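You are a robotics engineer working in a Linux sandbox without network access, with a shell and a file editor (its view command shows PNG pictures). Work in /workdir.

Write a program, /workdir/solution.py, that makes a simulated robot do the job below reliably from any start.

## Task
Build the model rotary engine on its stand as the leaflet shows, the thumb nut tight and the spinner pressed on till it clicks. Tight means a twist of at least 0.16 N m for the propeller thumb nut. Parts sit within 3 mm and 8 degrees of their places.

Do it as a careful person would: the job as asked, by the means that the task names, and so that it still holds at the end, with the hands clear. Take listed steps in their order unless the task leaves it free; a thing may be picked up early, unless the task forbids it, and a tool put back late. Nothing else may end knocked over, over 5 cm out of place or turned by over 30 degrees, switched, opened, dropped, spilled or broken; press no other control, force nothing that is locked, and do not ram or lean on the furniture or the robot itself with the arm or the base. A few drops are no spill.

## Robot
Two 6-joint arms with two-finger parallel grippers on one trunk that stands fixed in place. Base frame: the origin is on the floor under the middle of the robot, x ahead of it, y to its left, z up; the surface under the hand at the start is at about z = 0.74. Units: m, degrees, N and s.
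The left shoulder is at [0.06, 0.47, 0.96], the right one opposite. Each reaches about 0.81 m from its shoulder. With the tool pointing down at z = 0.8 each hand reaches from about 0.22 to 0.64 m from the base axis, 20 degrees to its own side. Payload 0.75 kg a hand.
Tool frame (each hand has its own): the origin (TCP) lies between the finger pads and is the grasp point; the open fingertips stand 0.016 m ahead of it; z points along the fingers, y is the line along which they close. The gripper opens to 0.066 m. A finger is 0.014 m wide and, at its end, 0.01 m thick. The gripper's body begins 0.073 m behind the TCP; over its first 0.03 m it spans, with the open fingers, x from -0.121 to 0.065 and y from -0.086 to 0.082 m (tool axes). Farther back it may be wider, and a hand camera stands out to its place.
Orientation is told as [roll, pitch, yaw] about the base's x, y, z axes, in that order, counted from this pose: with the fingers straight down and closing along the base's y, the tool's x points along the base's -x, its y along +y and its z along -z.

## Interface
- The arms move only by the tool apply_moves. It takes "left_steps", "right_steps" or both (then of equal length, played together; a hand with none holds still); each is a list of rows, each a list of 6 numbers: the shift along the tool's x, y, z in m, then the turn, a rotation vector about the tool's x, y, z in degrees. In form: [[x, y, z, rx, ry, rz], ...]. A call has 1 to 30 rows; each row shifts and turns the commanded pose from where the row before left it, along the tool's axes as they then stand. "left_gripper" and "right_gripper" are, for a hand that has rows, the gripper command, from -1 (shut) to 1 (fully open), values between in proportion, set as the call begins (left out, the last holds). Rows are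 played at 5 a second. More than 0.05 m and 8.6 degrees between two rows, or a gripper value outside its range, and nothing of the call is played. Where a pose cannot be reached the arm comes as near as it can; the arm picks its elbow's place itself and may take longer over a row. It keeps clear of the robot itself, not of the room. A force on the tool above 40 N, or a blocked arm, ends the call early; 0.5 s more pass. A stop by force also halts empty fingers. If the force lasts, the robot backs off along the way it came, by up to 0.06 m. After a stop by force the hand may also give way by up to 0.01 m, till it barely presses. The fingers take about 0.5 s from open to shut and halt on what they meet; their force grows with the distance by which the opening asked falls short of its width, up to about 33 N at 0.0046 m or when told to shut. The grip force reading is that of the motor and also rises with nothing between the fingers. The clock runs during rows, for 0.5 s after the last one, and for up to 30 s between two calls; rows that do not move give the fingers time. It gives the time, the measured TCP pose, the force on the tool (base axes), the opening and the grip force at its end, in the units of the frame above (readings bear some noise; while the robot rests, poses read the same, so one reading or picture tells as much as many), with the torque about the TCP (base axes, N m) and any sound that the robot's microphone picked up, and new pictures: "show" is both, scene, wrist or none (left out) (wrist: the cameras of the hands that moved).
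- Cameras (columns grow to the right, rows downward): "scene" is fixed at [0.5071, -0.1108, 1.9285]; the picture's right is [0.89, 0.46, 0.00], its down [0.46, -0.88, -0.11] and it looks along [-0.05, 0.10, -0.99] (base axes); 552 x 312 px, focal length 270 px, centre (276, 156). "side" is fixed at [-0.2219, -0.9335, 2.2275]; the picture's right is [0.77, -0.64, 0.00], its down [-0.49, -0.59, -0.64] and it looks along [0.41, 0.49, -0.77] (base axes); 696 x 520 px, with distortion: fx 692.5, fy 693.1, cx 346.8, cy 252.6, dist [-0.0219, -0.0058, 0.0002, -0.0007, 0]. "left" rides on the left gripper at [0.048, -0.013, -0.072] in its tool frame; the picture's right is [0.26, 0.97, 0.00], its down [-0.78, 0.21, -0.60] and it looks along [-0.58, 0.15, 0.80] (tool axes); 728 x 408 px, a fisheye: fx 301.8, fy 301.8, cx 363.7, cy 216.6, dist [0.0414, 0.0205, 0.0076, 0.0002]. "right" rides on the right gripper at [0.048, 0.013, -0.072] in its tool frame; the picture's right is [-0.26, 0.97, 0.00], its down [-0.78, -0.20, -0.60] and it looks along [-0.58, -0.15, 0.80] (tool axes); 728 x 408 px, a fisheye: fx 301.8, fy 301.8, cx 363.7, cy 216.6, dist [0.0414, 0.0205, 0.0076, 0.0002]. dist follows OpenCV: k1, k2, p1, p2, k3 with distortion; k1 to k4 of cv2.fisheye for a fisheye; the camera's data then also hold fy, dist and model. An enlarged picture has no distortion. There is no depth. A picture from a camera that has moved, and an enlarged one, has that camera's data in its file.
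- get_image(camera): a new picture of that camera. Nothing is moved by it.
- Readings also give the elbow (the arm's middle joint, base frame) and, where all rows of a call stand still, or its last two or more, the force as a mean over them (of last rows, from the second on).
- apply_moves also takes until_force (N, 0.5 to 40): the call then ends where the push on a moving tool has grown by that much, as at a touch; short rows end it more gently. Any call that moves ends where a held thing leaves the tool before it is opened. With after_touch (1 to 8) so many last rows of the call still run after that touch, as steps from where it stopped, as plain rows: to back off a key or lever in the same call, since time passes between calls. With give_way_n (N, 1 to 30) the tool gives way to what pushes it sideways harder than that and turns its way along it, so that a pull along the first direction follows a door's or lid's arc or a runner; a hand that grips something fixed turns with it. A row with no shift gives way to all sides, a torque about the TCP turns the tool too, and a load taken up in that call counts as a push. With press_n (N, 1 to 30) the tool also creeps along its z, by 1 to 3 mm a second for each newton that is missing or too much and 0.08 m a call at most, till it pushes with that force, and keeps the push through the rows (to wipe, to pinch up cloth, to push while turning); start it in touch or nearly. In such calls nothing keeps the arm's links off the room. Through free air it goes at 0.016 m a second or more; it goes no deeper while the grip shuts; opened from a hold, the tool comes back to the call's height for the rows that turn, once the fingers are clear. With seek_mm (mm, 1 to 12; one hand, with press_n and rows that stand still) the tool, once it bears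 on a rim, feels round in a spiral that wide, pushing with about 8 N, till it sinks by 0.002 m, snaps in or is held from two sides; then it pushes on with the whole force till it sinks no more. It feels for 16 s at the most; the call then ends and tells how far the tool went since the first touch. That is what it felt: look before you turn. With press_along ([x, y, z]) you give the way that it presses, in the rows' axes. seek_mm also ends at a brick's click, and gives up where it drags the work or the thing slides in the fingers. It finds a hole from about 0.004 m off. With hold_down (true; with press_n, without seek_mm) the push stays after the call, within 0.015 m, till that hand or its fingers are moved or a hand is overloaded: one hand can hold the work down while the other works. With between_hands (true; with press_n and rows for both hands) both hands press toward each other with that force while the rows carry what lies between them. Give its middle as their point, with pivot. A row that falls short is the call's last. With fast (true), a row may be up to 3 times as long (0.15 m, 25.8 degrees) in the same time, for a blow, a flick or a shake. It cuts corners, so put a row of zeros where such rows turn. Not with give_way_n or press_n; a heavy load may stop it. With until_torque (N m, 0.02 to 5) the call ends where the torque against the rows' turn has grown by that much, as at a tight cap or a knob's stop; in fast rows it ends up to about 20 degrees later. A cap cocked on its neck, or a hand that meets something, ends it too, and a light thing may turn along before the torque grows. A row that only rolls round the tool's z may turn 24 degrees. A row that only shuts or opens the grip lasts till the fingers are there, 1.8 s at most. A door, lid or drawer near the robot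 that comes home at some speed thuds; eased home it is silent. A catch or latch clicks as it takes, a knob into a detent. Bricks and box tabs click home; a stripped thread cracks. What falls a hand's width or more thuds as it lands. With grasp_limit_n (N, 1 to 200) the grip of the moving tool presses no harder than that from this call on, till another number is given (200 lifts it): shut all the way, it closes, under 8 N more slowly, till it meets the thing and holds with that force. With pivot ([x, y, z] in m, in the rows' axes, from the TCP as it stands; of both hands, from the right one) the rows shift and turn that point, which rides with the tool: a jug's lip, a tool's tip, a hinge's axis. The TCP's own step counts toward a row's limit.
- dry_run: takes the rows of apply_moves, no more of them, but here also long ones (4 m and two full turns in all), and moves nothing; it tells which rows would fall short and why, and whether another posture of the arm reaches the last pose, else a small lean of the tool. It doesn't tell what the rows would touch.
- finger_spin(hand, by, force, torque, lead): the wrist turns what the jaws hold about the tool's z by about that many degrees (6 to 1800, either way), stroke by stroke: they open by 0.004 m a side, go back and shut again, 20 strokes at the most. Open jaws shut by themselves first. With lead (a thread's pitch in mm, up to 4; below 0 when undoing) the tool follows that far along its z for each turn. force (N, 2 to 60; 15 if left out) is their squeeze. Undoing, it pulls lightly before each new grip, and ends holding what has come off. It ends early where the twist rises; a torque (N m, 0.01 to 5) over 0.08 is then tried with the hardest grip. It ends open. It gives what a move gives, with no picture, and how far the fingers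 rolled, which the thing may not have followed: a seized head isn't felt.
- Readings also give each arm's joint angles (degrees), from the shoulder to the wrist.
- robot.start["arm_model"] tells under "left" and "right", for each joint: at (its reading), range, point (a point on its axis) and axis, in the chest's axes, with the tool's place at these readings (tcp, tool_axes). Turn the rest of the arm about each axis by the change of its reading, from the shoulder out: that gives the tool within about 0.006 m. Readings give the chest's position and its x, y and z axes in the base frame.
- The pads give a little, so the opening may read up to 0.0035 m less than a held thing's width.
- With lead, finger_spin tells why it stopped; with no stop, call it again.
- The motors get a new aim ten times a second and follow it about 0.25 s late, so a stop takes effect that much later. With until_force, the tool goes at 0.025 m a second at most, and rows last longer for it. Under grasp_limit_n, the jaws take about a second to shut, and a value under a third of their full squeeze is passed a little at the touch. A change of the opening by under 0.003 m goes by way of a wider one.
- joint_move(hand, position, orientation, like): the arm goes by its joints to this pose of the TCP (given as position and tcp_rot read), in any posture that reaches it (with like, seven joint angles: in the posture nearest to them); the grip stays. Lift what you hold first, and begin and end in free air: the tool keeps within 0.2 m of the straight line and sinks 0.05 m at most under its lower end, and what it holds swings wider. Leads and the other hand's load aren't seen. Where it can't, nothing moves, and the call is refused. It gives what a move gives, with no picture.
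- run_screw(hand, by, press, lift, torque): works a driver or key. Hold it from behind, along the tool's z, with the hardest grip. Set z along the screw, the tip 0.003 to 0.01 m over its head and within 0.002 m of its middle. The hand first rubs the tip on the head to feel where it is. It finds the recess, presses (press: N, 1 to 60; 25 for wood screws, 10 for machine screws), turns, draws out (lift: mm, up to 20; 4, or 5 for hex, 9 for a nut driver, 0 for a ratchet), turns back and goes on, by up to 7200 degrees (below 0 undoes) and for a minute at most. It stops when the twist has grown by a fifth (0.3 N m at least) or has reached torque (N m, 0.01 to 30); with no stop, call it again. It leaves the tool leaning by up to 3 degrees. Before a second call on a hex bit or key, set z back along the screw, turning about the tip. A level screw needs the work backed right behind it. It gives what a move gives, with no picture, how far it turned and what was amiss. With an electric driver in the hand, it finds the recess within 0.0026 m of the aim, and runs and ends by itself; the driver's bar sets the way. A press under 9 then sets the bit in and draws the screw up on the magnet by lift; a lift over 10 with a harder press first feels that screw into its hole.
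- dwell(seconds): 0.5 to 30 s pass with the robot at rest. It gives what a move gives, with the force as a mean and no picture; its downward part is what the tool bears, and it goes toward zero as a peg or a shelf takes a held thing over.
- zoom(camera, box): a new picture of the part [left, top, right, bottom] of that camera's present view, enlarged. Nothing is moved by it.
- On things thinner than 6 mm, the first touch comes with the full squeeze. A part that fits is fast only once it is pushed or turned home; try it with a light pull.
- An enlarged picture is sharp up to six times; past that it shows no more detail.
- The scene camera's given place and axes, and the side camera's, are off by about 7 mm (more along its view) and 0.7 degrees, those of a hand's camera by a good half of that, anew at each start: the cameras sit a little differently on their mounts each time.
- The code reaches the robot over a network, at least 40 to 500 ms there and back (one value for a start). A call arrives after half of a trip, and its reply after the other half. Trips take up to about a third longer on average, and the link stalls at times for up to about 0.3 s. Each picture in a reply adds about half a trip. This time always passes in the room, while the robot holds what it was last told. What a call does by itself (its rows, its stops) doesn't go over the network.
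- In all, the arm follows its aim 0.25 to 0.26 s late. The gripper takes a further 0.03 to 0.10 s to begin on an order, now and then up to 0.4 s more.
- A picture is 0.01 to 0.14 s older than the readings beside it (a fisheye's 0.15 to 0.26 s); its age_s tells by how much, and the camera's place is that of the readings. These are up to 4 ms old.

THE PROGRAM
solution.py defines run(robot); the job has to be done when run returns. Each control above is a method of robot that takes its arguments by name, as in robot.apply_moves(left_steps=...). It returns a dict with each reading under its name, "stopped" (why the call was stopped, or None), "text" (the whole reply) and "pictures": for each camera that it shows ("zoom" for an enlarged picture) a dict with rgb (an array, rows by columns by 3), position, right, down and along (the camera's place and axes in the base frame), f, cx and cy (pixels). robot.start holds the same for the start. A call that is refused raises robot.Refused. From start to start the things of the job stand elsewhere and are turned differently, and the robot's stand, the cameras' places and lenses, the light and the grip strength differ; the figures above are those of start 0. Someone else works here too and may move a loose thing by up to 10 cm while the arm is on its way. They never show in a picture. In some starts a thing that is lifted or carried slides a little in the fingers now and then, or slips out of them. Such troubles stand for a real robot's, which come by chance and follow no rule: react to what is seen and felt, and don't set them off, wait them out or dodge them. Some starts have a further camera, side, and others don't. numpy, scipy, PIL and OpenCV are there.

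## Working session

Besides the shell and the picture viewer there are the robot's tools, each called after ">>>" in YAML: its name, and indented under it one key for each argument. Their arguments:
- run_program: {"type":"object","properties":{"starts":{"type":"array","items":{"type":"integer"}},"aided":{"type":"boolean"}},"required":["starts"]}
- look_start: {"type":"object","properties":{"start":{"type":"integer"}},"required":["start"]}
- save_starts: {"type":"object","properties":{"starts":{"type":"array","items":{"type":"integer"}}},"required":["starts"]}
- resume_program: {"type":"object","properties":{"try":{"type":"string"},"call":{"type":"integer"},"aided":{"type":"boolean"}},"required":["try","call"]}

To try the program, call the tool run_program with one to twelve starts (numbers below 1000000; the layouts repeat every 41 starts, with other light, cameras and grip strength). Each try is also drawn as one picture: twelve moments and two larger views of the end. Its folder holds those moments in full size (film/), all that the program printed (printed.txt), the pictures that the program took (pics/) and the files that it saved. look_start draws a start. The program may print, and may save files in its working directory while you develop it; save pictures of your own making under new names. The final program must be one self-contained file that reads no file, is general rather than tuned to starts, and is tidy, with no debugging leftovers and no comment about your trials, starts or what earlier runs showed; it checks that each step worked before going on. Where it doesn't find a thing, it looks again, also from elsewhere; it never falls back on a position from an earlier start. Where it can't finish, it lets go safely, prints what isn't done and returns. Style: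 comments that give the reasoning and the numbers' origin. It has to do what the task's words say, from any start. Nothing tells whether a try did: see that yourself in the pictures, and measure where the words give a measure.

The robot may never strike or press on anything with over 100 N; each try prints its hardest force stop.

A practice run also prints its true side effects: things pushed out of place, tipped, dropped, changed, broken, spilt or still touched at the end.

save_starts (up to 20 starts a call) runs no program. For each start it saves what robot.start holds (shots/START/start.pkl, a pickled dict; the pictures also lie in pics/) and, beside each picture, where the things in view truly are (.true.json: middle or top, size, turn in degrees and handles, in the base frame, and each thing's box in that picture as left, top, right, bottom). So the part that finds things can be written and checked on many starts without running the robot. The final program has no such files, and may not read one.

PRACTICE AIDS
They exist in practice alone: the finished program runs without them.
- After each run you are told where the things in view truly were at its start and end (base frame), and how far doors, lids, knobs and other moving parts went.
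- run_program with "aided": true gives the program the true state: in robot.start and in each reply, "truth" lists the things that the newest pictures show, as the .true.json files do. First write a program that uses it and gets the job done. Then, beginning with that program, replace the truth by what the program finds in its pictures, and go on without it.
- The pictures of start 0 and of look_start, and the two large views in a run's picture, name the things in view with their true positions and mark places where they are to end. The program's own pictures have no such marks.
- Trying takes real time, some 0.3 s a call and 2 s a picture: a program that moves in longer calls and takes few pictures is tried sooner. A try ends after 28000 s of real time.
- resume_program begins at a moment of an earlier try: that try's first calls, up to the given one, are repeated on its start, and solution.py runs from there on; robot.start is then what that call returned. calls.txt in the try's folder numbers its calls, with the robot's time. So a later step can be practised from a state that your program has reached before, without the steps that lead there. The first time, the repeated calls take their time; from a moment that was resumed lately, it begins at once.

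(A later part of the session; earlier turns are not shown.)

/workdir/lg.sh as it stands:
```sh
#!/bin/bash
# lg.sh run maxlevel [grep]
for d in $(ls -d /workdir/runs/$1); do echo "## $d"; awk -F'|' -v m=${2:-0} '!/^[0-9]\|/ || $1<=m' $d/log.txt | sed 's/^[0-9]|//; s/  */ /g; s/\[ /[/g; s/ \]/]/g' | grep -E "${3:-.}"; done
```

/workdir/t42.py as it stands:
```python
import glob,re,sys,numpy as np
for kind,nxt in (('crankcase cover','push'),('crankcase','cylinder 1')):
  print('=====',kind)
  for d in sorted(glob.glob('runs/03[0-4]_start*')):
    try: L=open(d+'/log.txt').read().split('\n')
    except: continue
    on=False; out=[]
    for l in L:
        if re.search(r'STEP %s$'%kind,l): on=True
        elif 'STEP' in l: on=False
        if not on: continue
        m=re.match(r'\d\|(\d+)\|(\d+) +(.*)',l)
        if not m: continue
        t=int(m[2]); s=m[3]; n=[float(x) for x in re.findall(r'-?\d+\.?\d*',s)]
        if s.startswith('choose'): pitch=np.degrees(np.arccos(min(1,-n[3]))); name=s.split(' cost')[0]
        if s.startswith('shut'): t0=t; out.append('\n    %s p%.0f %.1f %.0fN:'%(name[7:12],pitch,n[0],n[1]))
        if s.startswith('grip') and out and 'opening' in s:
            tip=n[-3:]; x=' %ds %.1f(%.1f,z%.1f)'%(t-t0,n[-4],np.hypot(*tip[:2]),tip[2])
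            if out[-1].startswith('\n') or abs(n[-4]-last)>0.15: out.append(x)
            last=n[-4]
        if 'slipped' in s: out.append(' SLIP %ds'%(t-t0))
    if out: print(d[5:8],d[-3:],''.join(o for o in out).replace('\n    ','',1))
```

>>> run_program:
  starts: [582,589,584,602,599,611,595]

```text
start 582: the program ran to its end; ended at 3742 s after 2207 calls; force stops 0; side effects: none; picture: runs/036_start582/film.png
truly, at the start (base frame, m): mounting ring middle [0.615, 0.284, 0.755], turned 8.0 degrees; intake pipe ring middle [0.566, 0.526, 0.757], turned -173.0 degrees; crankcase middle [0.607, 0.001, 0.759], turned -94.0 degrees; finned cylinder middle [0.346, 0.535, 0.763], turned 89.0 degrees; finned cylinder middle [0.519, 0.264, 0.763], turned 151.0 degrees; finned cylinder middle [0.501, 0.33, 0.763], turned 38.0 degrees; finned cylinder middle [0.426, 0.503, 0.763], turned -153.0 degrees; finned cylinder middle [0.341, 0.433, 0.763], turned 11.0 degrees; finned cylinder middle [0.389, 0.239, 0.763], turned -75.0 degrees; finned cylinder middle [0.439, 0.588, 0.753], turned 115.0 degrees; finned cylinder middle [0.513, 0.387, 0.763], turned -12.0 degrees; finned cylinder middle [0.629, 0.386, 0.763], turned 73.0 degrees; crankcase cover middle [0.329, -0.269, 0.754], turned -150.0 degrees; push rod ring middle [0.635, -0.231, 0.756], turned -144.0 degrees; propeller boss middle [0.388, -0.017, 0.754], turned 16.0 degrees; wooden propeller middle [0.333, 0.208, 0.757], turned 88.0 degrees
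truly, at the end (base frame, m): mounting ring middle [0.504, 0.129, 0.781], turned -19.0 degrees; intake pipe ring middle [0.505, 0.13, 0.795], turned 32.0 degrees; crankcase middle [0.503, 0.13, 0.813], turned -86.0 degrees; finned cylinder middle [0.555, 0.123, 0.818], turned -6.0 degrees; finned cylinder middle [0.473, 0.087, 0.818], turned -126.0 degrees; finned cylinder middle [0.456, 0.152, 0.818], turned 154.0 degrees; finned cylinder middle [0.507, 0.077, 0.818], turned -86.0 degrees; finned cylinder middle [0.482, 0.177, 0.818], turned 114.0 degrees; finned cylinder middle [0.539, 0.092, 0.818], turned -46.0 degrees; finned cylinder middle [0.517, 0.179, 0.818], turned 74.0 degrees; finned cylinder middle [0.453, 0.116, 0.818], turned -166.0 degrees; finned cylinder middle [0.546, 0.158, 0.818], turned 34.0 degrees; crankcase cover middle [0.504, 0.129, 0.828], turned 152.0 degrees; push rod ring middle [0.503, 0.127, 0.84], turned -87.0 degrees; propeller boss middle [0.503, 0.129, 0.852], turned 47.0 degrees; wooden propeller middle [0.503, 0.129, 0.864], turned -68.0 degrees
The engine is built.

start 589: the program ran to its end; ended at 2629 s after 1748 calls; force stops 1, the hardest at 40 N; side effects: none; picture: runs/036_start589/film.png
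truly, at the start (base frame, m): mounting ring middle [0.376, 0.079, 0.755], turned -151.0 degrees; intake pipe ring middle [0.654, 0.425, 0.757], turned 164.0 degrees; crankcase middle [0.573, -0.112, 0.759], turned 71.0 degrees; finned cylinder middle [0.389, 0.326, 0.763], turned -40.0 degrees; finned cylinder middle [0.571, 0.235, 0.763], turned 37.0 degrees; finned cylinder middle [0.356, 0.23, 0.763], turned -65.0 degrees; finned cylinder middle [0.434, 0.16, 0.763], turned 3.0 degrees; finned cylinder middle [0.466, 0.339, 0.763], turned 121.0 degrees; finned cylinder middle [0.43, 0.23, 0.763], turned -90.0 degrees; finned cylinder middle [0.481, 0.44, 0.763], turned -44.0 degrees; finned cylinder middle [0.563, 0.164, 0.763], turned -8.0 degrees; finned cylinder middle [0.366, 0.47, 0.759], turned -81.0 degrees; crankcase cover middle [0.389, -0.361, 0.754], turned 94.0 degrees; push rod ring middle [0.667, -0.362, 0.756], turned 25.0 degrees; propeller boss middle [0.46, -0.171, 0.754], turned -2.0 degrees; wooden propeller middle [0.448, -0.073, 0.758], turned -90.0 degrees
truly, at the end (base frame, m): mounting ring middle [0.556, 0.021, 0.781], turned 91.0 degrees; intake pipe ring middle [0.555, 0.023, 0.795], turned 148.0 degrees; crankcase middle [0.555, 0.021, 0.813], turned 28.0 degrees; finned cylinder middle [0.576, 0.07, 0.818], turned 68.0 degrees; finned cylinder middle [0.54, 0.071, 0.818], turned 108.0 degrees; finned cylinder middle [0.588, -0.019, 0.818], turned -52.0 degrees; finned cylinder middle [0.607, 0.011, 0.818], turned -12.0 degrees; finned cylinder middle [0.512, 0.05, 0.818], turned 148.0 degrees; finned cylinder middle [0.554, -0.03, 0.818], turned -92.0 degrees; finned cylinder middle [0.504, 0.015, 0.818], turned -172.0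 degrees; finned cylinder middle [0.521, -0.017, 0.818], turned -132.0 degrees; finned cylinder middle [0.602, 0.046, 0.818], turned 28.0 degrees; crankcase cover middle [0.629, 0.097, 0.754], turned 37.0 degrees; push rod ring middle [0.667, -0.363, 0.756], turned 25.0 degrees; propeller boss middle [0.46, -0.172, 0.754], turned -2.0 degrees; wooden propeller middle [0.447, -0.074, 0.757], turned -92.0 degrees
Stopped, because there is no free way down for the left hand. Not done: crankcase cover, push rod ring, propeller boss, propeller, washer, thumb nut, spinner.

start 584: the program ran to its end; ended at 3727 s after 2329 calls; force stops 0; side effects: rotary spinner is still touched; picture: runs/036_start584/film.png
truly, at the start (base frame, m): mounting ring middle [0.472, 0.237, 0.755], turned 95.0 degrees; intake pipe ring middle [0.558, 0.398, 0.757], turned -90.0 degrees; crankcase middle [0.585, -0.099, 0.759], turned -90.0 degrees; finned cylinder middle [0.345, 0.53, 0.754], turned -141.0 degrees; finned cylinder middle [0.3, 0.381, 0.763], turned 132.0 degrees; finned cylinder middle [0.389, 0.128, 0.763], turned -92.0 degrees; finned cylinder middle [0.437, 0.326, 0.763], turned -156.0 degrees; finned cylinder middle [0.403, 0.391, 0.763], turned 8.0 degrees; finned cylinder middle [0.311, 0.255, 0.763], turned 43.0 degrees; finned cylinder middle [0.44, 0.489, 0.763], turned 77.0 degrees; finned cylinder middle [0.555, 0.246, 0.763], turned 71.0 degrees; finned cylinder middle [0.516, 0.535, 0.75], turned -21.0 degrees; crankcase cover middle [0.485, -0.104, 0.754], turned -90.0 degrees; push rod ring middle [0.562, -0.309, 0.756], turned -119.0 degrees; propeller boss middle [0.41, -0.107, 0.754], turned 37.0 degrees; wooden propeller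 middle [0.342, 0.075, 0.765], turned -90.0 degrees
truly, at the end (base frame, m): mounting ring middle [0.505, 0.077, 0.781], turned 135.0 degrees; intake pipe ring middle [0.503, 0.078, 0.795], turned 150.0 degrees; crankcase middle [0.505, 0.078, 0.813], turned -91.0 degrees; finned cylinder middle [0.55, 0.102, 0.818], turned 29.0 degrees; finned cylinder middle [0.556, 0.067, 0.818], turned -11.0 degrees; finned cylinder middle [0.537, 0.036, 0.818], turned -51.0 degrees; finned cylinder middle [0.453, 0.068, 0.818], turned -171.0 degrees; finned cylinder middle [0.487, 0.126, 0.818], turned 109.0 degrees; finned cylinder middle [0.504, 0.025, 0.818], turned -91.0 degrees; finned cylinder middle [0.46, 0.104, 0.818], turned 149.0 degrees; finned cylinder middle [0.471, 0.037, 0.818], turned -131.0 degrees; finned cylinder middle [0.523, 0.125, 0.818], turned 69.0 degrees; crankcase cover middle [0.505, 0.078, 0.828], turned -91.0 degrees; push rod ring middle [0.507, 0.078, 0.84], turned 30.0 degrees; propeller boss middle [0.505, 0.077, 0.852], turned 59.0 degrees; wooden propeller middle [0.505, 0.077, 0.864], turned 162.0 degrees
ide + '_steps': rows[first:first + 30]}, **options))
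                ~~~~~~~~~~~~~~~~~~~~~~^^^^^^^^^^^^^^^^^^^^^^^^^^^^^^^^^^^^^^^^^^^^^^^^^^^^^^^^^^^^^
  File "/workdir/dev3.py", line 16, in g
    if time.time()-T0>LIMIT[0]: raise TimeUp()
                                ^^^^^^^^^^^^^^
dev3.TimeUp

start 602: the program ran to its end; ended at 3047 s after 2009 calls; force stops 0; side effects: none; picture: runs/036_start602/film.png
truly, at the start (base frame, m): mounting ring middle [0.614, 0.234, 0.755], turned -84.0 degrees; intake pipe ring middle [0.644, 0.498, 0.757], turned -115.0 degrees; crankcase middle [0.585, -0.049, 0.759], turned -90.0 degrees; finned cylinder middle [0.328, 0.577, 0.75], turned 155.0 degrees; finned cylinder middle [0.3, 0.414, 0.763], turned 127.0 degrees; finned cylinder middle [0.484, 0.262, 0.763], turned 159.0 degrees; finned cylinder middle [0.309, 0.321, 0.763], turned -59.0 degrees; finned cylinder middle [0.38, 0.422, 0.763], turned -90.0 degrees; finned cylinder middle [0.488, 0.339, 0.763], turned 12.0 degrees; finned cylinder middle [0.435, 0.514, 0.763], turned -90.0 degrees; finned cylinder middle [0.435, 0.422, 0.763], turned -90.0 degrees; finned cylinder middle [0.407, 0.304, 0.763], turned 169.0 degrees; crankcase cover middle [0.436, -0.091, 0.754], turned -20.0 degrees; push rod ring middle [0.597, -0.247, 0.756], turned -162.0 degrees; propeller boss middle [0.347, -0.068, 0.754], turned -146.0 degrees; wooden propeller middle [0.392, -0.039, 0.756], turned -91.0 degrees
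truly, at the end (base frame, m): mounting ring middle [0.504, 0.126, 0.781], turned -105.0 degrees; intake pipe ring middle [0.503, 0.126, 0.795], turned 150.0 degrees; crankcase middle [0.506, 0.125, 0.813], turned 151.0 degrees; finned cylinder middle [0.521, 0.175, 0.818], turned 71.0 degrees; finned cylinder middle [0.549, 0.153, 0.818], turned 31.0 degrees; finned cylinder middle [0.486, 0.174, 0.818], turned 111.0 degrees; finned cylinder middle [0.473, 0.085, 0.818], turned -129.0 degrees; finned cylinder middle [0.539, 0.086, 0.818], turned -49.0 degrees; finned cylinder middle [0.459, 0.15, 0.818], turned 151.0 degrees; finned cylinder middle [0.454, 0.115, 0.818], turned -169.0 degrees; finned cylinder middle [0.556, 0.117, 0.818], turned -9.0 degrees; finned cylinder middle [0.506, 0.073, 0.818], turned -89.0 degrees; crankcase cover middle [0.504, 0.125, 0.828], turned 30.0 degrees; push rod ring middle [0.503, 0.127, 0.84], turned 150.0 degrees; propeller boss middle [0.505, 0.126, 0.852], turned -116.0 degrees; wooden propeller middle [0.505, 0.126, 0.864], turned -70.0 degrees
Stopped, because the spinner has been moved. Not done: spinner.

start 599: the program ran to its end; ended at 3961 s after 3044 calls; force stops 0; side effects: none; picture: runs/036_start599/film.png
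truly, at the start (base frame, m): mounting ring middle [0.567, 0.246, 0.755], turned -32.0 degrees; intake pipe ring middle [0.624, 0.499, 0.757], turned 144.0 degrees; crankcase middle [0.635, -0.049, 0.759], turned -90.0 degrees; finned cylinder middle [0.442, 0.582, 0.754], turned -139.0 degrees; finned cylinder middle [0.401, 0.459, 0.763], turned 9.0 degrees; finned cylinder middle [0.355, 0.34, 0.763], turned 104.0 degrees; finned cylinder middle [0.491, 0.241, 0.763], turned 81.0 degrees; finned cylinder middle [0.571, 0.321, 0.763], turned -50.0 degrees; finned cylinder middle [0.433, 0.28, 0.763], turned -5.0 degrees; finned cylinder middle [0.392, 0.583, 0.749], turned 139.0 degrees; finned cylinder middle [0.478, 0.452, 0.763], turned 2.0 degrees; finned cylinder middle [0.429, 0.375, 0.763], turned -108.0 degrees; crankcase cover middle [0.468, -0.015, 0.754], turned -169.0 degrees; push rod ring middle [0.668, -0.244, 0.756], turned 50.0 degrees; propeller boss middle [0.43, -0.096, 0.754], turned 101.0 degrees; wooden propeller middle [0.392, 0.125, 0.765], turned -90.0 degrees
truly, at the end (base frame, m): mounting ring middle [0.555, 0.125, 0.781], turned -21.0 degrees; intake pipe ring middle [0.556, 0.126, 0.795], turned 30.0 degrees; crankcase middle [0.554, 0.125, 0.813], turned 31.0 degrees; finned cylinder middle [0.572, 0.174, 0.818], turned 71.0 degrees; finned cylinder middle [0.599, 0.152, 0.818], turned 31.0 degrees; finned cylinder middle [0.606, 0.117, 0.818], turned -9.0 degrees; finned cylinder middle [0.556, 0.073, 0.818], turned -89.0 degrees; finned cylinder middle [0.509, 0.15, 0.818], turned 151.0 degrees; finned cylinder middle [0.522, 0.085, 0.818], turned -129.0 degrees; finned cylinder middle [0.589, 0.086, 0.818], turned -49.0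 degrees; finned cylinder middle [0.504, 0.115, 0.818], turned -169.0 degrees; finned cylinder middle [0.536, 0.174, 0.818], turned 111.0 degrees; crankcase cover middle [0.555, 0.125, 0.828], turned 151.0 degrees; push rod ring middle [0.528, -0.12, 0.756], turned -16.0 degrees; propeller boss middle [0.43, -0.096, 0.754], turned 101.0 degrees; wooden propeller middle [0.392, 0.125, 0.765], turned -90.0 degrees
ide + '_steps': rows[first:first + 30]}, **options))
                ~~~~~~~~~~~~~~~~~~~~~~^^^^^^^^^^^^^^^^^^^^^^^^^^^^^^^^^^^^^^^^^^^^^^^^^^^^^^^^^^^^^
  File "/workdir/dev3.py", line 16, in g
    if time.time()-T0>LIMIT[0]: raise TimeUp()
                                ^^^^^^^^^^^^^^
dev3.TimeUp

start 611: the program ran to its end; ended at 3432 s after 2024 calls; force stops 0; side effects: none; picture: runs/036_start611/film.png
truly, at the start (base frame, m): mounting ring middle [0.572, 0.075, 0.755], turned 174.0 degrees; intake pipe ring middle [0.508, 0.398, 0.757], turned -90.0 degrees; crankcase middle [0.587, -0.197, 0.759], turned 132.0 degrees; finned cylinder middle [0.258, 0.452, 0.763], turned -30.0 degrees; finned cylinder middle [0.272, 0.383, 0.763], turned 103.0 degrees; finned cylinder middle [0.311, 0.258, 0.763], turned 171.0 degrees; finned cylinder middle [0.327, 0.492, 0.763], turned -81.0 degrees; finned cylinder middle [0.455, 0.521, 0.759], turned -109.0 degrees; finned cylinder middle [0.45, 0.238, 0.763], turned 44.0 degrees; finned cylinder middle [0.398, 0.531, 0.758], turned -70.0 degrees; finned cylinder middle [0.332, 0.343, 0.763], turned -140.0 degrees; finned cylinder middle [0.392, 0.238, 0.763], turned -101.0 degrees; crankcase cover middle [0.481, -0.199, 0.754], turned 159.0 degrees; push rod ring middle [0.527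, -0.343, 0.756], turned -178.0 degrees; propeller boss middle [0.4, -0.031, 0.754], turned -19.0 degrees; wooden propeller middle [0.292, 0.075, 0.765], turned -90.0 degrees
truly, at the end (base frame, m): mounting ring middle [0.455, 0.075, 0.781], turned 126.0 degrees; intake pipe ring middle [0.454, 0.074, 0.795], turned -90.0 degrees; crankcase middle [0.455, 0.075, 0.813], turned 150.0 degrees; finned cylinder middle [0.488, 0.036, 0.818], turned -50.0 degrees; finned cylinder middle [0.5, 0.102, 0.818], turned 30.0 degrees; finned cylinder middle [0.437, 0.125, 0.818], turned 110.0 degrees; finned cylinder middle [0.472, 0.125, 0.818], turned 70.0 degrees; finned cylinder middle [0.506, 0.067, 0.818], turned -10.0 degrees; finned cylinder middle [0.409, 0.102, 0.818], turned 150.0 degrees; finned cylinder middle [0.454, 0.024, 0.818], turned -90.0 degrees; finned cylinder middle [0.421, 0.036, 0.818], turned -130.0 degrees; finned cylinder middle [0.403, 0.067, 0.818], turned -170.0 degrees; crankcase cover middle [0.454, 0.077, 0.828], turned -89.0 degrees; push rod ring middle [0.453, 0.077, 0.84], turned 151.0 degrees; propeller boss middle [0.455, 0.076, 0.852], turned -69.0 degrees; wooden propeller middle [0.454, 0.076, 0.864], turned -69.0 degrees
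The engine is built.

start 595: the program ran to its end; ended at 3082 s after 2299 calls; force stops 0; side effects: none; picture: runs/036_start595/film.png
truly, at the start (base frame, m): mounting ring middle [0.614, 0.08, 0.755], turned 172.0 degrees; intake pipe ring middle [0.567, 0.429, 0.757], turned 105.0 degrees; crankcase middle [0.543, -0.165, 0.759], turned -167.0 degrees; finned cylinder middle [0.298, 0.24, 0.763], turned -68.0 degrees; finned cylinder middle [0.434, 0.286, 0.763], turned -3.0 degrees; finned cylinder middle [0.424, 0.161, 0.763], turned 55.0 degrees; finned cylinder middle [0.3, 0.391, 0.763], turned -25.0 degrees; finned cylinder middle [0.36, 0.176, 0.763], turned -174.0 degrees; finned cylinder middle [0.393, 0.477, 0.753], turned -180.0 degrees; finned cylinder middle [0.57, 0.163, 0.763], turned -28.0 degrees; finned cylinder middle [0.489, 0.155, 0.763], turned 150.0 degrees; finned cylinder middle [0.572, 0.232, 0.763], turned -60.0 degrees; crankcase cover middle [0.435, -0.174, 0.754], turned -69.0 degrees; push rod ring middle [0.628, -0.328, 0.756], turned -84.0 degrees; propeller boss middle [0.332, -0.379, 0.754], turned -17.0 degrees; wooden propeller middle [0.404, -0.218, 0.758], turned -68.0 degrees
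truly, at the end (base frame, m): mounting ring middle [0.503, 0.026, 0.781], turned 152.0 degrees; intake pipe ring middle [0.503, 0.026, 0.795], turned 149.0 degrees; crankcase middle [0.505, 0.025, 0.813], turned 151.0 degrees; finned cylinder middle [0.506, -0.027, 0.818], turned -89.0 degrees; finned cylinder middle [0.453, 0.015, 0.818], turned -169.0 degrees; finned cylinder middle [0.539, -0.014, 0.818], turned -49.0 degrees; finned cylinder middle [0.549, 0.052, 0.818], turned 31.0 degrees; finned cylinder middle [0.556, 0.017, 0.818], turned -9.0 degrees; finned cylinder middle [0.486, 0.074, 0.818], turned 111.0 degrees; finned cylinder middle [0.521, 0.074, 0.818], turned 71.0 degrees; finned cylinder middle [0.472, -0.015, 0.818], turned -129.0 degrees; finned cylinder middle [0.459, 0.05, 0.818], turned 151.0 degrees; crankcase cover middle [0.504, 0.024, 0.828], turned 30.0 degrees; push rod ring middle [0.504, 0.023, 0.84], turned -90.0 degrees; propeller boss middle [0.504, 0.025, 0.852], turned -82.0 degrees; wooden propeller middle [0.505, 0.025, 0.864], turned -139.0 degrees
The engine is built.
```

```bash
cd /workdir; for s in 582 584 589 595 599 602 611; do echo "== $s"; ./lg.sh "036*$s" 0 'TROUBLE|!! \[.h' | cut -c1-130 | head -14; grep checkpoint runs/036_start$s/log.txt | tail -1; done
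```

```text
== 582
## /workdir/runs/036_start582
2195|3718 !! ['heard: snap'] 
0|2205|3730 == checkpoint spinner 2205 cpu 707 rss 298
== 584
## /workdir/runs/036_start584
1412|2260 TROUBLE the crankcase cover slipped out of the fingers
2329|3727 !! ['heard: snap'] 
0|2260|3621 == checkpoint thumb_nut 2260 cpu 595 rss 323
== 589
## /workdir/runs/036_start589
152|278 TROUBLE the intake pipe ring slipped out of the fingers
1410|2123 !! ['heard: thud'] stopped in row 3 (right hand): the held thing left the tool; the commanded pose is now the measured o
1410|2123 TROUBLE the crankcase cover slipped out of the fingers
1482|2232 TROUBLE the fingers do not get down beside the crankcase cover
1527|2299 TROUBLE the fingers do not get down beside the crankcase cover
1572|2366 TROUBLE the fingers do not get down beside the crankcase cover
1616|2429 TROUBLE the fingers do not get down beside the crankcase cover
1664|2497 TROUBLE the fingers do not get down beside the crankcase cover
1692|2535 TROUBLE there is no free way down for the left hand
1717|2574 TROUBLE there is no free way down for the left hand
1746|2617 TROUBLE there is no free way down for the left hand
0|1347|2015 == checkpoint cylinder_9 1347 cpu 320 rss 335
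== 595
## /workdir/runs/036_start595
2286|3061 !! ['heard: snap'] 
0|2297|3070 == checkpoint spinner 2297 cpu 519 rss 279
== 599
## /workdir/runs/036_start599
1796|2389 TROUBLE no grasp brings the push rod ring to its place
2166|2824 TROUBLE no grasp brings the push rod ring to its place
2508|3314 TROUBLE no grasp brings the push rod ring to its place
2854|3738 TROUBLE no grasp brings the push rod ring to its place
0|1443|1975 == checkpoint crankcase_cover 1443 cpu 482 rss 317
== 602
## /workdir/runs/036_start602
1751|2642 TROUBLE the spinner has been moved
1779|2686 TROUBLE the spinner has been moved
1810|2734 TROUBLE the spinner has been moved
1841|2783 TROUBLE the spinner has been moved
1871|2829 TROUBLE the spinner has been moved
1903|2875 TROUBLE the spinner has been moved
1947|2941 TROUBLE the spinner has been moved
1978|2989 TROUBLE the spinner has been moved
2007|3036 TROUBLE the spinner has been moved
0|1737|2616 == checkpoint thumb_nut 1737 cpu 433 rss 294
== 611
## /workdir/runs/036_start611
220|411 TROUBLE the crankcase slipped out of the fingers
711|1191 TROUBLE the cylinder has been moved
2009|3403 !! ['heard: snap'] 
0|2022|3419 == checkpoint spinner 2022 cpu 436 rss 328
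```

```bash
cd /workdir && ./lg.sh "036*589" 1 '.' | awk '/STEP crankcase cover/{f=1} f' | grep -v -E 'bearings|align' | cut -c1-190 | head -70
```

```text
1347|2015 STEP crankcase cover
1358|2036 inspect crankcase cover [379.34 -364.62 0.01] z [0. -0. 1.] merit 0.86
1358|2036 choose crankcase cover right cost 7.2 z [0.54 0.2 -0.82] tip [-11. -4. 4.] at [545. 20. 74.] roll 0 3
1363|2048 before [-0.12 -0.06 -0.19 0.02 -0.05 -0.05] share 0.87
1373|2059 at grasp [1.11 0.08 -2.84 0.49 0.04 0.35]
1374|2061 shut 58.1 22.1 [2.53 0.77 -2.87 0.52 -0.04 -0.04]
1377|2064 grip [-4.28 9.48 -2.38 -9. -3.96 0.55] [0.18 0.19 0.84 0.84 0.84 0.84] opening 58.1 [-21.57 -7.72 0.15]
1377|2064 choose crankcase cover right cost 6.4 z [0.67 0.23 -0.7] tip [-22. -8. 0.] at [545. 20. 78.] roll 0 2
1379|2078 watch [-0.41 0.85 0.32] 0.28 own [-0.73 -0.68] hidden 0.19
1389|2092 grip [-1.44 -1.61 -3.45 -9.92 8.59 0.43] [0.11 0.27 0.48 0.73 0.72 0.75] opening 58.1 [-19.86 -7.01 -1.19]
1389|2092 grip [-0.03 -0.02 0.01 -0.41 0.39 -0.19] [0.77 0.78] opening 58.1 [-19.78 -7.07 -1.4]
1389|2092 model [1.05 -0.46 0. -1.05] [0.75 0.51]
1389|2092 over [-4.97 -2.27 1.61 -10.33 9.74 1.22] True
1395|2100 grip [0.24 0.17 -0.52 0.41 -0.55 -0.7] [0.49 0.72] opening 58.0 [-20.11 -7.39 -0.72]
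1395|2100 grip [0.05 0.05 -0.01 0.61 -0.56 0.27] [0.76 0.76] opening 58.0 [-20.22 -7.32 -0.41]
1395|2100 model [0.84 -0.47 0. -1.44] [0.72 0.55]
1395|2100 over [-4.71 -2.07 0.05 -9.32 8.76 1.19] True
1399|2105 grip [-0.13 -0.15 -0.3 -0.75 0.62 -0.67] [0.61 0.61] opening 58.0 [-20.01 -7.5 -0.43]
1399|2105 grip [0.13 0.19 0.04 1.66 -1.51 0.84] [0.6 0.6] opening 58.0 [-20.31 -7.31 0.32]
1399|2105 model [0.54 -0.53 0. -0.93] [0.71 0.56]
1399|2105 over [-4.41 -1.68 -0.22 -8.45 7.8 0.86] True
1403|2110 grip [0.35 0.39 1.59 1.18 -0.82 0.03] [0.37 0.53 0.67 0.67 0.41 0.53] opening 58.0 [-20.52 -7.36 -0.8]
1403|2110 grip [-0.02 -0.01 0.01 -0.17 0.2 -0.01] [0.74 0.74] opening 58.0 [-20.49 -7.36 -0.91]
1403|2110 model [0.82 -0.26 0. -1.17] [0.73 0.56]
1403|2110 over [-4.38 -1.62 1.07 -7.45 7.22 1.12] True
1409|2119 grip [0.27 0.28 0.42 1.48 -1.32 0.06] [0.75 0.74] opening 58.0 [-20.83 -7.42 -0.63]
1409|2119 grip [-0.03 -0.01 0.01 -0.22 0.25 -0.05] [0.77 0.77] opening 58.0 [-20.8 -7.44 -0.76]
1409|2119 model [0.79 -0.29 0. -1.26] [0.69 0.55]
1410|2123 !! ['heard: thud'] stopped in row 3 (right hand): the held thing left the tool; the commanded pose is now the measured one
1410|2123 TROUBLE the crankcase cover slipped out of the fingers
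1426|2148 model [-0.58 -0.01 -0.04 1.22] [0.66 0.71]
1436|2162 placed [0.8 0.03 0.24 0.57 -2.44 0.82] [0.22 0.22]
1459|2196 inspect crankcase cover [619.46 93.45 0.02] z [0. -0. 1.] merit 0.93
1459|2196 choose crankcase cover left cost 26.8 z [-0.1 -0.56 -0.82] tip [2. 12. 4.] at [555. 175. 0.] roll 0 8
1469|2216 before [-0.15 -0.16 -0.16 -0.01 -0. -0.01] share 0.88
1482|2232 TROUBLE the fingers do not get down beside the crankcase cover
1497|2251 model [-0.05 -0.77 -0.2 -0.11] [0.7 0.7]
1507|2266 inspect crankcase cover [619.35 93.44 -0.01] z [0. -0. 1.] merit 0.93
1507|2266 choose crankcase cover left cost 27.5 z [-0.1 -0.56 -0.82] tip [2. 12. 4.] at [555. 175. 0.] roll 0 11
1514|2283 before [-0.06 -0.16 -0.18 -0. 0.02 0.03] share 0.88
1527|2299 TROUBLE the fingers do not get down beside the crankcase cover
1543|2320 model [0.04 -0.39 -0.12 -0.22] [0.7 0.72]
1554|2336 inspect crankcase cover [619.58 92.92 -0.45] z [0. -0. 1.] merit 0.93
1554|2336 choose crankcase cover left cost 25.7 z [-0.1 -0.56 -0.82] tip [2. 12. 4.] at [555. 175. 0.] roll 0 6
1560|2352 before [-0.01 0.01 0.19 -0.01 -0.02 0.01] share 0.88
1572|2366 TROUBLE the fingers do not get down beside the crankcase cover
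1587|2385 model [0.48 -0.5 -0.09 -0.36] [0.67 0.68]
1597|2400 inspect crankcase cover [619.61 92.9 -0.5] z [0. -0. 1.] merit 0.93
1597|2400 choose crankcase cover left cost 25.2 z [-0.1 -0.56 -0.82] tip [2. 12. 4.] at [555. 175. 0.] roll 0 5
1605|2417 before [-0.09 0.2 0.09 0. 0.01 0.04] share 0.88
1616|2429 TROUBLE the fingers do not get down beside the crankcase cover
1637|2455 model [0.48 -0.76 -0.4 -0.29] [0.68 0.73]
1647|2470 inspect crankcase cover [619.84 92.83 -0.5] z [-0. -0. 1.] merit 0.94
1647|2470 choose crankcase cover left cost 19.3 z [-0.1 -0.56 -0.82] tip [2. 12. 4.] at [555. 175. 0.] roll 0 11
1654|2486 before [0.23 0.25 -0.17 -0.02 0.05 0.04] share 0.87
1655|2488 !! [] stopped in row 2 (left hand): the force on the tool passed its limit at 40 N (the readings are from after the stop); the commanded pose is now the measured one
1664|2497 TROUBLE the fingers do not get down beside the crankcase cover
1681|2519 model [0.81 -0.26 -0.28 -0.84] [0.72 0.7]
1692|2535 inspect crankcase cover [619.83 92.98 -0.28] z [0. -0. 1.] merit 0.94
1692|2535 choose crankcase cover left cost 15.0 z [-0.1 -0.56 -0.82] tip [2. 12. 4.] at [547. 17. 74.] roll 0 3
1692|2535 TROUBLE there is no free way down for the left hand
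1707|2559 model [-0.11 0.03 -0.34 -0.1] [0.7 0.7]
1717|2574 inspect crankcase cover [619.68 93.03 -0.19] z [-0. 0. 1.] merit 0.93
1717|2574 choose crankcase cover left cost 20.3 z [-0.1 -0.56 -0.82] tip [2. 12. 4.] at [547. 17. 74.] roll 0 10
1717|2574 TROUBLE there is no free way down for the left hand
1735|2601 model [-0.15 0.16 -0.17 0.03] [0.68 0.7]
1746|2617 inspect crankcase cover [619.7 93.11 -0.1] z [-0. -0. 1.] merit 0.94
1746|2617 choose crankcase cover left cost 16.5 z [-0.1 -0.56 -0.82] tip [2. 12. 4.] at [546. 18. 74.] roll 0 7
1746|2617 TROUBLE there is no free way down for the left hand
1746|2617 Stopped, because there is no free way down for the left hand. Not done: crankcase cover, push rod ring, propeller boss, propeller, washer, thumb nut, spinner.
```

```bash
cd /workdir && ./lg.sh "036*584" 1 '.' | awk '/STEP crankcase cover/{f=1} f' | grep -v -E 'bearings|align' | cut -c1-170 | head -22; echo; ./lg.sh "036*611" 1 '.' | awk '/STEP crankcase$/{f=1} f' | grep -v -E 'bearings|align' | cut -c1-170 | head -16;  echo; ./lg.sh "036*589" 1 '.' | awk '/STEP intake/{f=1} f' | grep -v -E 'bearings|align' | cut -c1-170 | head -12; sed -i 's/03\[0-4\]/036/' t42.py; python3 t42.py
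```

```text
1380|2204 STEP crankcase cover
1392|2227 inspect crankcase cover [485.03 -99.82 0.35] z [0. -0. 1.] merit 0.82
1392|2227 choose crankcase cover right cost 7.3 z [0. 0. -1.] tip [2. 14. 2.] at [495. -125. 0.] roll 0 28
1398|2241 before [0.12 0.4 -0.26 -0.01 -0.01 0.08] share 0.83
1410|2255 at grasp [1.02 0.9 -2.3 -0.06 -0.14 0.17]
1411|2257 shut 62.2 32.8 [0.85 0.9 -2.21 -0.06 -0.11 0.32]
1412|2260 !! [] stopped in row 6 (right hand): the held thing left the tool; the commanded pose is now the measured one
1412|2260 TROUBLE the crankcase cover slipped out of the fingers
1429|2284 model [0.59 0.09 -0.17 -0.51] [0.67 0.67]
1441|2307 inspect crankcase cover [485.32 -99.02 -0.51] z [-0. 0. 1.] merit 0.86
1441|2307 choose crankcase cover right cost 7.7 z [0. 0. -1.] tip [-7. -12. 2.] at [495. -125. 0.] roll 0 11
1446|2319 before [-0.07 -0.23 0.1 0.02 0. -0.08] share 0.81
1456|2330 at grasp [0.45 1.05 -1.52 0.11 -0.41 0.63]
1457|2332 shut 62.8 32.9 [-0.3 1.16 -1.55 0.29 -0.33 0.64]
1460|2335 grip [-0.23 0.19 0.08 0.1 0.03 -0.1] [0.87 0.87] opening 62.8 [-6.15 -11.17 -0.13]
1460|2335 choose crankcase cover right cost 8.5 z [0.01 0. -1.] tip [-6. -11. -0.] at [495. -125. 1.] roll 0 104
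1465|2350 grip [-0. 0.03 0.02 -0.02 -0.02 -0.02] [0.85 0.85] opening 62.8 [-6.17 -11.17 -0.16]
1474|2360 put down [0.8 -0.06 3.25 0.41 -0.3 -0.11]
1492|2385 inspect crankcase cover [492.99 -127.44 3.22] z [-0.01 -0.1 1.] merit 0.90
1492|2385 choose crankcase cover right cost 7.6 z [0.54 0.2 -0.82] tip [-11. -4. 4.] at [505. 80. 78.] roll -0 3
1497|2398 before [0.05 0.28 0.15 0.21 0.03 0.04] share 0.89
1510|2412 at grasp [0.73 -0.75 -2.56 0.77 0.45 -0.47]

186|351 STEP crankcase
198|378 inspect crankcase [576.07 -190.64 0.07] z [0. -0. 1.] merit 0.87
198|378 choose crankcase right cost 1.5 z [0.47 0.17 -0.87] tip [-12. -4. 4.] at [445. 80. 54.] roll 0 2
204|388 before [0.05 -0.03 -0.02 0.01 -0. -0.03] share 0.90
212|398 at grasp [-0.49 -1.58 -2.65 -0.4 0.29 -0.06]
213|400 shut 62.7 23.2 [0.08 -0.61 -2.34 -0.33 0.22 -0.02]
219|407 grip [0.74 0.58 0.02 0.14 -0.12 0.33] [0.89 0.89] opening 62.7 [-12.88 -4.7 1.75]
219|407 choose crankcase right cost 0.2 z [0.46 0.16 -0.87] tip [-13. -5. 2.] at [445. 80. 54.] roll 0 1
220|411 !! [] stopped in row 7 (right hand): the held thing left the tool; the commanded pose is now the measured one
220|411 TROUBLE the crankcase slipped out of the fingers
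234|432 model [-0.4 0.06 0.04 -0.64] [0.72 0.73]
260|469 inspect crankcase [559.9 -199.98 0.18] z [0. -0. 1.] merit 0.95
260|469 choose crankcase right cost 2.1 z [0.32 0.56 -0.77] tip [-6. -10. 5.] at [445. 80. 54.] roll 0 2
265|479 before [0.11 0.09 -0.02 0. -0.02 0.02] share 0.90
273|489 at grasp [0.87 -0.25 0.42 -0.13 0.51 0.09]
274|491 shut 62.6 23.3 [1.85 0.45 0.78 -0.24 0.45 0.05]

120|220 STEP intake pipe ring
130|238 inspect intake pipe ring [646.39 419.27 0.25] z [0. 0. 1.] merit 0.90
130|238 choose intake pipe ring left cost 1.9 z [0.1 -0.56 -0.82] tip [1. -3. 10.] at [545. 20. 38.] roll 0 2
136|251 before [-0.27 -0.2 -0.25 0.04 0.02 -0.1] share 0.83
142|258 at grasp [0.6 -0.48 0.41 0.26 0.16 -0.35]
143|260 shut 46.3 21.8 [0.34 -0.08 -0.09 0.05 0.12 -0.18]
150|267 grip [0.27 -0.33 -0.05 0.05 -0.14 0.15] [0.83 0.83] opening 46.3 [0.7 -3.26 9.93]
150|267 choose intake pipe ring left cost 0.1 z [0.09 -0.56 -0.82] tip [1. -3. 10.] at [545. 20. 38.] roll 0 1
152|278 !! [] stopped in row 14 (left hand): the held thing left the tool; the commanded pose is now the measured one
152|278 TROUBLE the intake pipe ring slipped out of the fingers
172|301 model [0.21 0.21 -0.07 1.55] [0.71 0.78]
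196|335 inspect intake pipe ring [638.41 314.8 0.38] z [-0. -0. 1.] merit 0.86
===== crankcase cover
036 582 crank p0 62.7 33N: 5s 62.7(13.8,z0.0)
    crank p11 62.7 33N: 9s 62.7(12.2,z0.5)
036 584 crank p0 62.2 33N: SLIP 3s
    crank p0 62.8 33N: 3s 62.8(12.8,z-0.1)
    crank p11 59.2 33N: 3s 59.2(20.8,z0.9) 31s 59.0(20.8,z0.9) 102s 58.7(22.6,z0.4) 111s 58.4(24.2,z-0.2)
036 589 crank p24 58.1 22N: 3s 58.1(22.9,z0.1) SLIP 62s
036 595 crank p24 61.4 25N: 3s 61.5(16.0,z1.7)
    crank p20 62.6 25N: 4s 62.6(13.3,z0.8)
036 599 crank p20 62.7 31N: 5s 62.7(12.1,z1.2)
036 602 crank p0 62.4 32N: 3s 62.4(14.7,z1.1)
    crank p11 62.8 32N: 6s 62.8(11.9,z0.5)
036 611 crank p30 62.0 23N: 3s 62.2(13.2,z1.4) 75s 62.0(13.4,z1.5)
===== crankcase
036 582 crank p50 62.3 34N: 3s 62.3(10.2,z6.2)
036 584 crank p35 62.5 33N: 5s 62.5(10.3,z3.3)
036 589 crank p40 62.6 22N: 3s 62.6(11.4,z5.8) 54s 62.5(11.5,z6.0)
036 595 crank p30 62.7 26N: 3s 62.9(15.3,z2.4) 64s 62.4(14.3,z1.4)
036 599 crank p40 62.2 31N: 2s 62.2(12.5,z5.3)
    crank p50 62.6 31N: 2s 62.6(10.2,z5.8)
    crank p24 62.6 31N: 3s 62.6(12.3,z5.2)
036 602 crank p24 62.4 32N: 3s 62.4(13.8,z2.8)
    crank p24 62.4 32N: 8s 62.4(13.7,z2.4) 33s 62.6(13.7,z2.3)
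036 611 crank p30 62.7 23N: 7s 62.7(13.7,z1.8) SLIP 11s
    crank p40 62.6 23N: 3s 62.6(11.6,z5.5)
```

```bash
cd /workdir && ./lg.sh "036*599" 1 '.' | awk '/STEP push/{f=1} f' | grep -E 'choose|inspect|put down|TROUB' | cut -c1-170 | head -30; echo;  ./lg.sh "036*602" 2 '.' | awk '/STEP spinner/{f=1} f' | grep -E 'choose|inspect|before|TROUB' | cut -c1-170 | head -24
```

```text
1454|1994 inspect push rod ring [677.14 -250.79 0.32] z [0. -0. 1.] merit 0.87
1454|1994 choose push rod ring right cost 14.9 z [0.47 -0.17 -0.87] tip [3. -1. 7.] at [615. -105. 0.] roll 0 2
1474|2019 choose push rod ring right cost 14.2 z [0.46 -0.16 -0.87] tip [2. -1. 8.] at [615. -105. 0.] roll 0 1
1484|2033 put down [0.23 0.2 -0.22 -0.21 0.35 0.11]
1497|2046 inspect push rod ring [616.22 -104.1 -0.26] z [-0. -0. 1.] merit 0.83
1497|2046 choose push rod ring right cost 14.6 z [0.49 -0.09 -0.87] tip [3. -1. 7.] at [615. -105. 0.] roll 0 2
1516|2071 choose push rod ring right cost 13.9 z [0.49 -0.09 -0.87] tip [3. -1. 7.] at [615. -105. 0.] roll 0 1
1526|2083 put down [-0.48 0.19 -0.17 0.13 -0.25 -0.16]
1539|2096 inspect push rod ring [614.34 -104.79 0.34] z [-0. -0. 1.] merit 0.89
1539|2096 choose push rod ring right cost 14.6 z [0.49 -0.09 -0.87] tip [3. -1. 7.] at [615. -105. 0.] roll 0 2
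1560|2122 choose push rod ring right cost 13.9 z [0.49 -0.08 -0.87] tip [3. -1. 7.] at [615. -105. 0.] roll 0 1
1577|2140 put down [0.95 0.87 -0.04 1.85 -2.97 0.08]
1589|2152 inspect push rod ring [615.28 -104.06 0.36] z [0. -0. 1.] merit 0.83
1589|2152 choose push rod ring right cost 14.6 z [0.49 -0.09 -0.87] tip [3. -1. 7.] at [615. -105. 0.] roll 0 2
1607|2176 choose push rod ring right cost 14.0 z [0.52 -0.09 -0.85] tip [4. -1. 5.] at [615. -105. 0.] roll 0 1
1617|2188 put down [-0.29 -0.05 -0.19 -0.25 0.06 -0.13]
1629|2200 inspect push rod ring [614.63 -104.99 0.12] z [0. -0. 1.] merit 0.89
1629|2200 choose push rod ring right cost 14.6 z [0.49 -0.09 -0.87] tip [3. -1. 7.] at [615. -105. 0.] roll 0 2
1646|2222 choose push rod ring right cost 13.9 z [0.49 -0.08 -0.87] tip [3. -1. 7.] at [615. -105. 0.] roll 0 1
1657|2234 put down [0.38 0.46 0.11 0.17 -0.04 -0.07]
1675|2251 inspect push rod ring [615.59 -104.03 -0.01] z [0. -0. 1.] merit 0.76
1675|2251 choose push rod ring right cost 14.6 z [0.49 -0.09 -0.87] tip [3. -1. 7.] at [615. -105. 0.] roll 0 2
1696|2274 choose push rod ring right cost 14.0 z [0.52 -0.1 -0.85] tip [4. -1. 8.] at [615. -105. 0.] roll 0 1
1705|2285 put down [0.07 0.68 0.19 -0.39 0.31 -0.06]
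1717|2296 inspect push rod ring [615.07 -104.43 0.62] z [-0. -0. 1.] merit 0.85
1717|2296 choose push rod ring right cost 14.6 z [0.49 -0.09 -0.87] tip [3. -1. 7.] at [615. -105. 0.] roll 0 2
1737|2322 choose push rod ring right cost 14.0 z [0.52 -0.09 -0.85] tip [3. -1. 8.] at [615. -105. 0.] roll 0 1
1748|2335 put down [0.37 0.63 0.11 0.52 -0.77 0.04]
1760|2347 inspect push rod ring [615.15 -104.48 0.23] z [-0. -0. 1.] merit 0.87
1760|2347 choose push rod ring right cost 14.6 z [0.49 -0.09 -0.87] tip [3. -1. 7.] at [615. -105. 0.] roll 0 2

1748|2634 pic 311 inspect
1748|2634 pic 312 inspect
1748|2634 inspect spinner [427.99 -349.23 -8.55] z [-0. -0. 1.] merit 0.40
1748|2634 choose spinner right cost 5.3 z [-0. -0.77 -0.64] tip [-0. -5. 5.] at [505. 120. 144.] roll 0 2
1751|2642 before [-0.66 -0.39 -0.09 -0.05 0.05 -0.] share 0.16
1751|2642 pic 313 before
1751|2642 TROUBLE the spinner has been moved
1776|2677 pic 320 inspect
1776|2677 pic 321 inspect
1776|2677 inspect spinner [427.41 -348.94 -8.81] z [0.01 0.01 1.] merit 0.36
1776|2677 choose spinner right cost 5.4 z [0.13 -0.75 -0.64] tip [1. -5. 5.] at [505. 121. 144.] roll 0 2
1779|2686 before [-0.08 -0.66 -0.04 -0.03 0.04 -0.] share 0.14
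1779|2686 pic 322 before
1779|2686 TROUBLE the spinner has been moved
1807|2725 pic 329 inspect
1807|2725 pic 330 inspect
1807|2725 inspect spinner [427.44 -348.54 -8.83] z [0. 0.01 1.] merit 0.35
1807|2725 choose spinner right cost 5.5 z [0.13 -0.75 -0.64] tip [1. -5. 5.] at [505. 121. 144.] roll 0 2
1810|2734 before [-0.46 0.59 -0.15 -0.09 0.03 -0.] share 0.14
1810|2734 pic 331 before
1810|2734 TROUBLE the spinner has been moved
1838|2774 pic 338 inspect
1838|2774 pic 339 inspect
1838|2774 inspect spinner [427.82 -348.92 -9.26] z [0.01 0. 1.] merit 0.39
```

```bash
cd /workdir && ls && wc -l src/*.py && cat build.py && cat dev_solution.py
```

```text
__pycache__
an1.pkl
an1.py
an2.py
an3.py
an4.py
an5.py
build.py
data.py
dev.py
dev2.py
dev3.py
dev_solution.py
dimfit.py
e40.py
e41.py
e42.py
e43.py
ed.py
final.py
lay.py
lg.sh
m1.py
m2.py
m3.py
m4.py
m5.py
m6.py
m7.py
mem.log
mvfit.py
n1.txt
n2.txt
o1.txt
o2.txt
p1.py
p2.py
p3.py
p4.py
p5.py
p6.py
p7.py
p8.py
pics
plot.py
pv.py
runs
sheet.py
shots
side3.npy
solution.py
src
src_026
src_027
src_030
src_033
src_033b
src_034
src_036
start0
stats.py
t1.py
t10.py
t11.py
t12.py
t13.py
t14.py
t15.py
t16.py
t17.py
t2.py
t20.py
t21.py
t22.py
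t23.py
t24.py
t25.py
t26.py
t27.py
t3.py
t30.py
t31.py
t32.py
t33.py
t34.py
t35.py
t36.py
t37.py
t38.py
t39.py
t4.py
t40.py
t41.py
t42.py
t43.py
t44.py
t45.py
t46.py
t47.py
t48.py
t49.py
t5.py
t50.py
t51.py
t52.py
t53.py
t54.py
t55.py
t56.py
t57.py
t58.py
t59.py
t6.py
t7.py
t8.py
t9.py
v
x1.py
x2.py
x3.py
   111 src/a_geom.py
   159 src/b_grid.py
   443 src/c_arm.py
   252 src/d_shape.py
   228 src/e_parts.py
    31 src/f_survey.py
   381 src/g_find.py
   157 src/h_bench.py
   413 src/i_plan.py
   580 src/j_hands.py
   248 src/k_build.py
   221 src/l_top.py
  3224 total
"""concatenates src/ into final.py without the dev lines"""
import glob,re
out=[]
for f in sorted(glob.glob('/workdir/src/?_*.py')):
    L=[l for l in open(f).read().split('\n') if not l.rstrip().endswith('#dev') and not re.match(r'from [a-z]_\w+ import \*',l)]
    out.append('\n'.join(L).strip('\n'))
s=re.sub(r'\n{4,}','\n\n\n','\n\n\n'.join(out))+'\n'
s=re.sub(r'\n\n\n(    +\S)',r'\n\n\1',s)
head=open('/workdir/header.txt').read() if glob.glob('/workdir/header.txt') else ''
open('/workdir/final.py','w').write(head+s); compile(s,'final','exec'); print(len(s.split('\n')),'lines; longest',max(map(len,s.split('\n'))))
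import sys; sys.path.insert(0,'/workdir')
from dev3 import *
import l_top, dev3
l_top.save=save
@guarded
def run(robot):
    HOOKS['log']=dev3._log; HOOKS['show']=dev3._show; l_top.print=lambda *a:(dev3._log(*a),print(*a))
    ST['robot']=Proxy(robot); l_top.run(ST['robot'])
```

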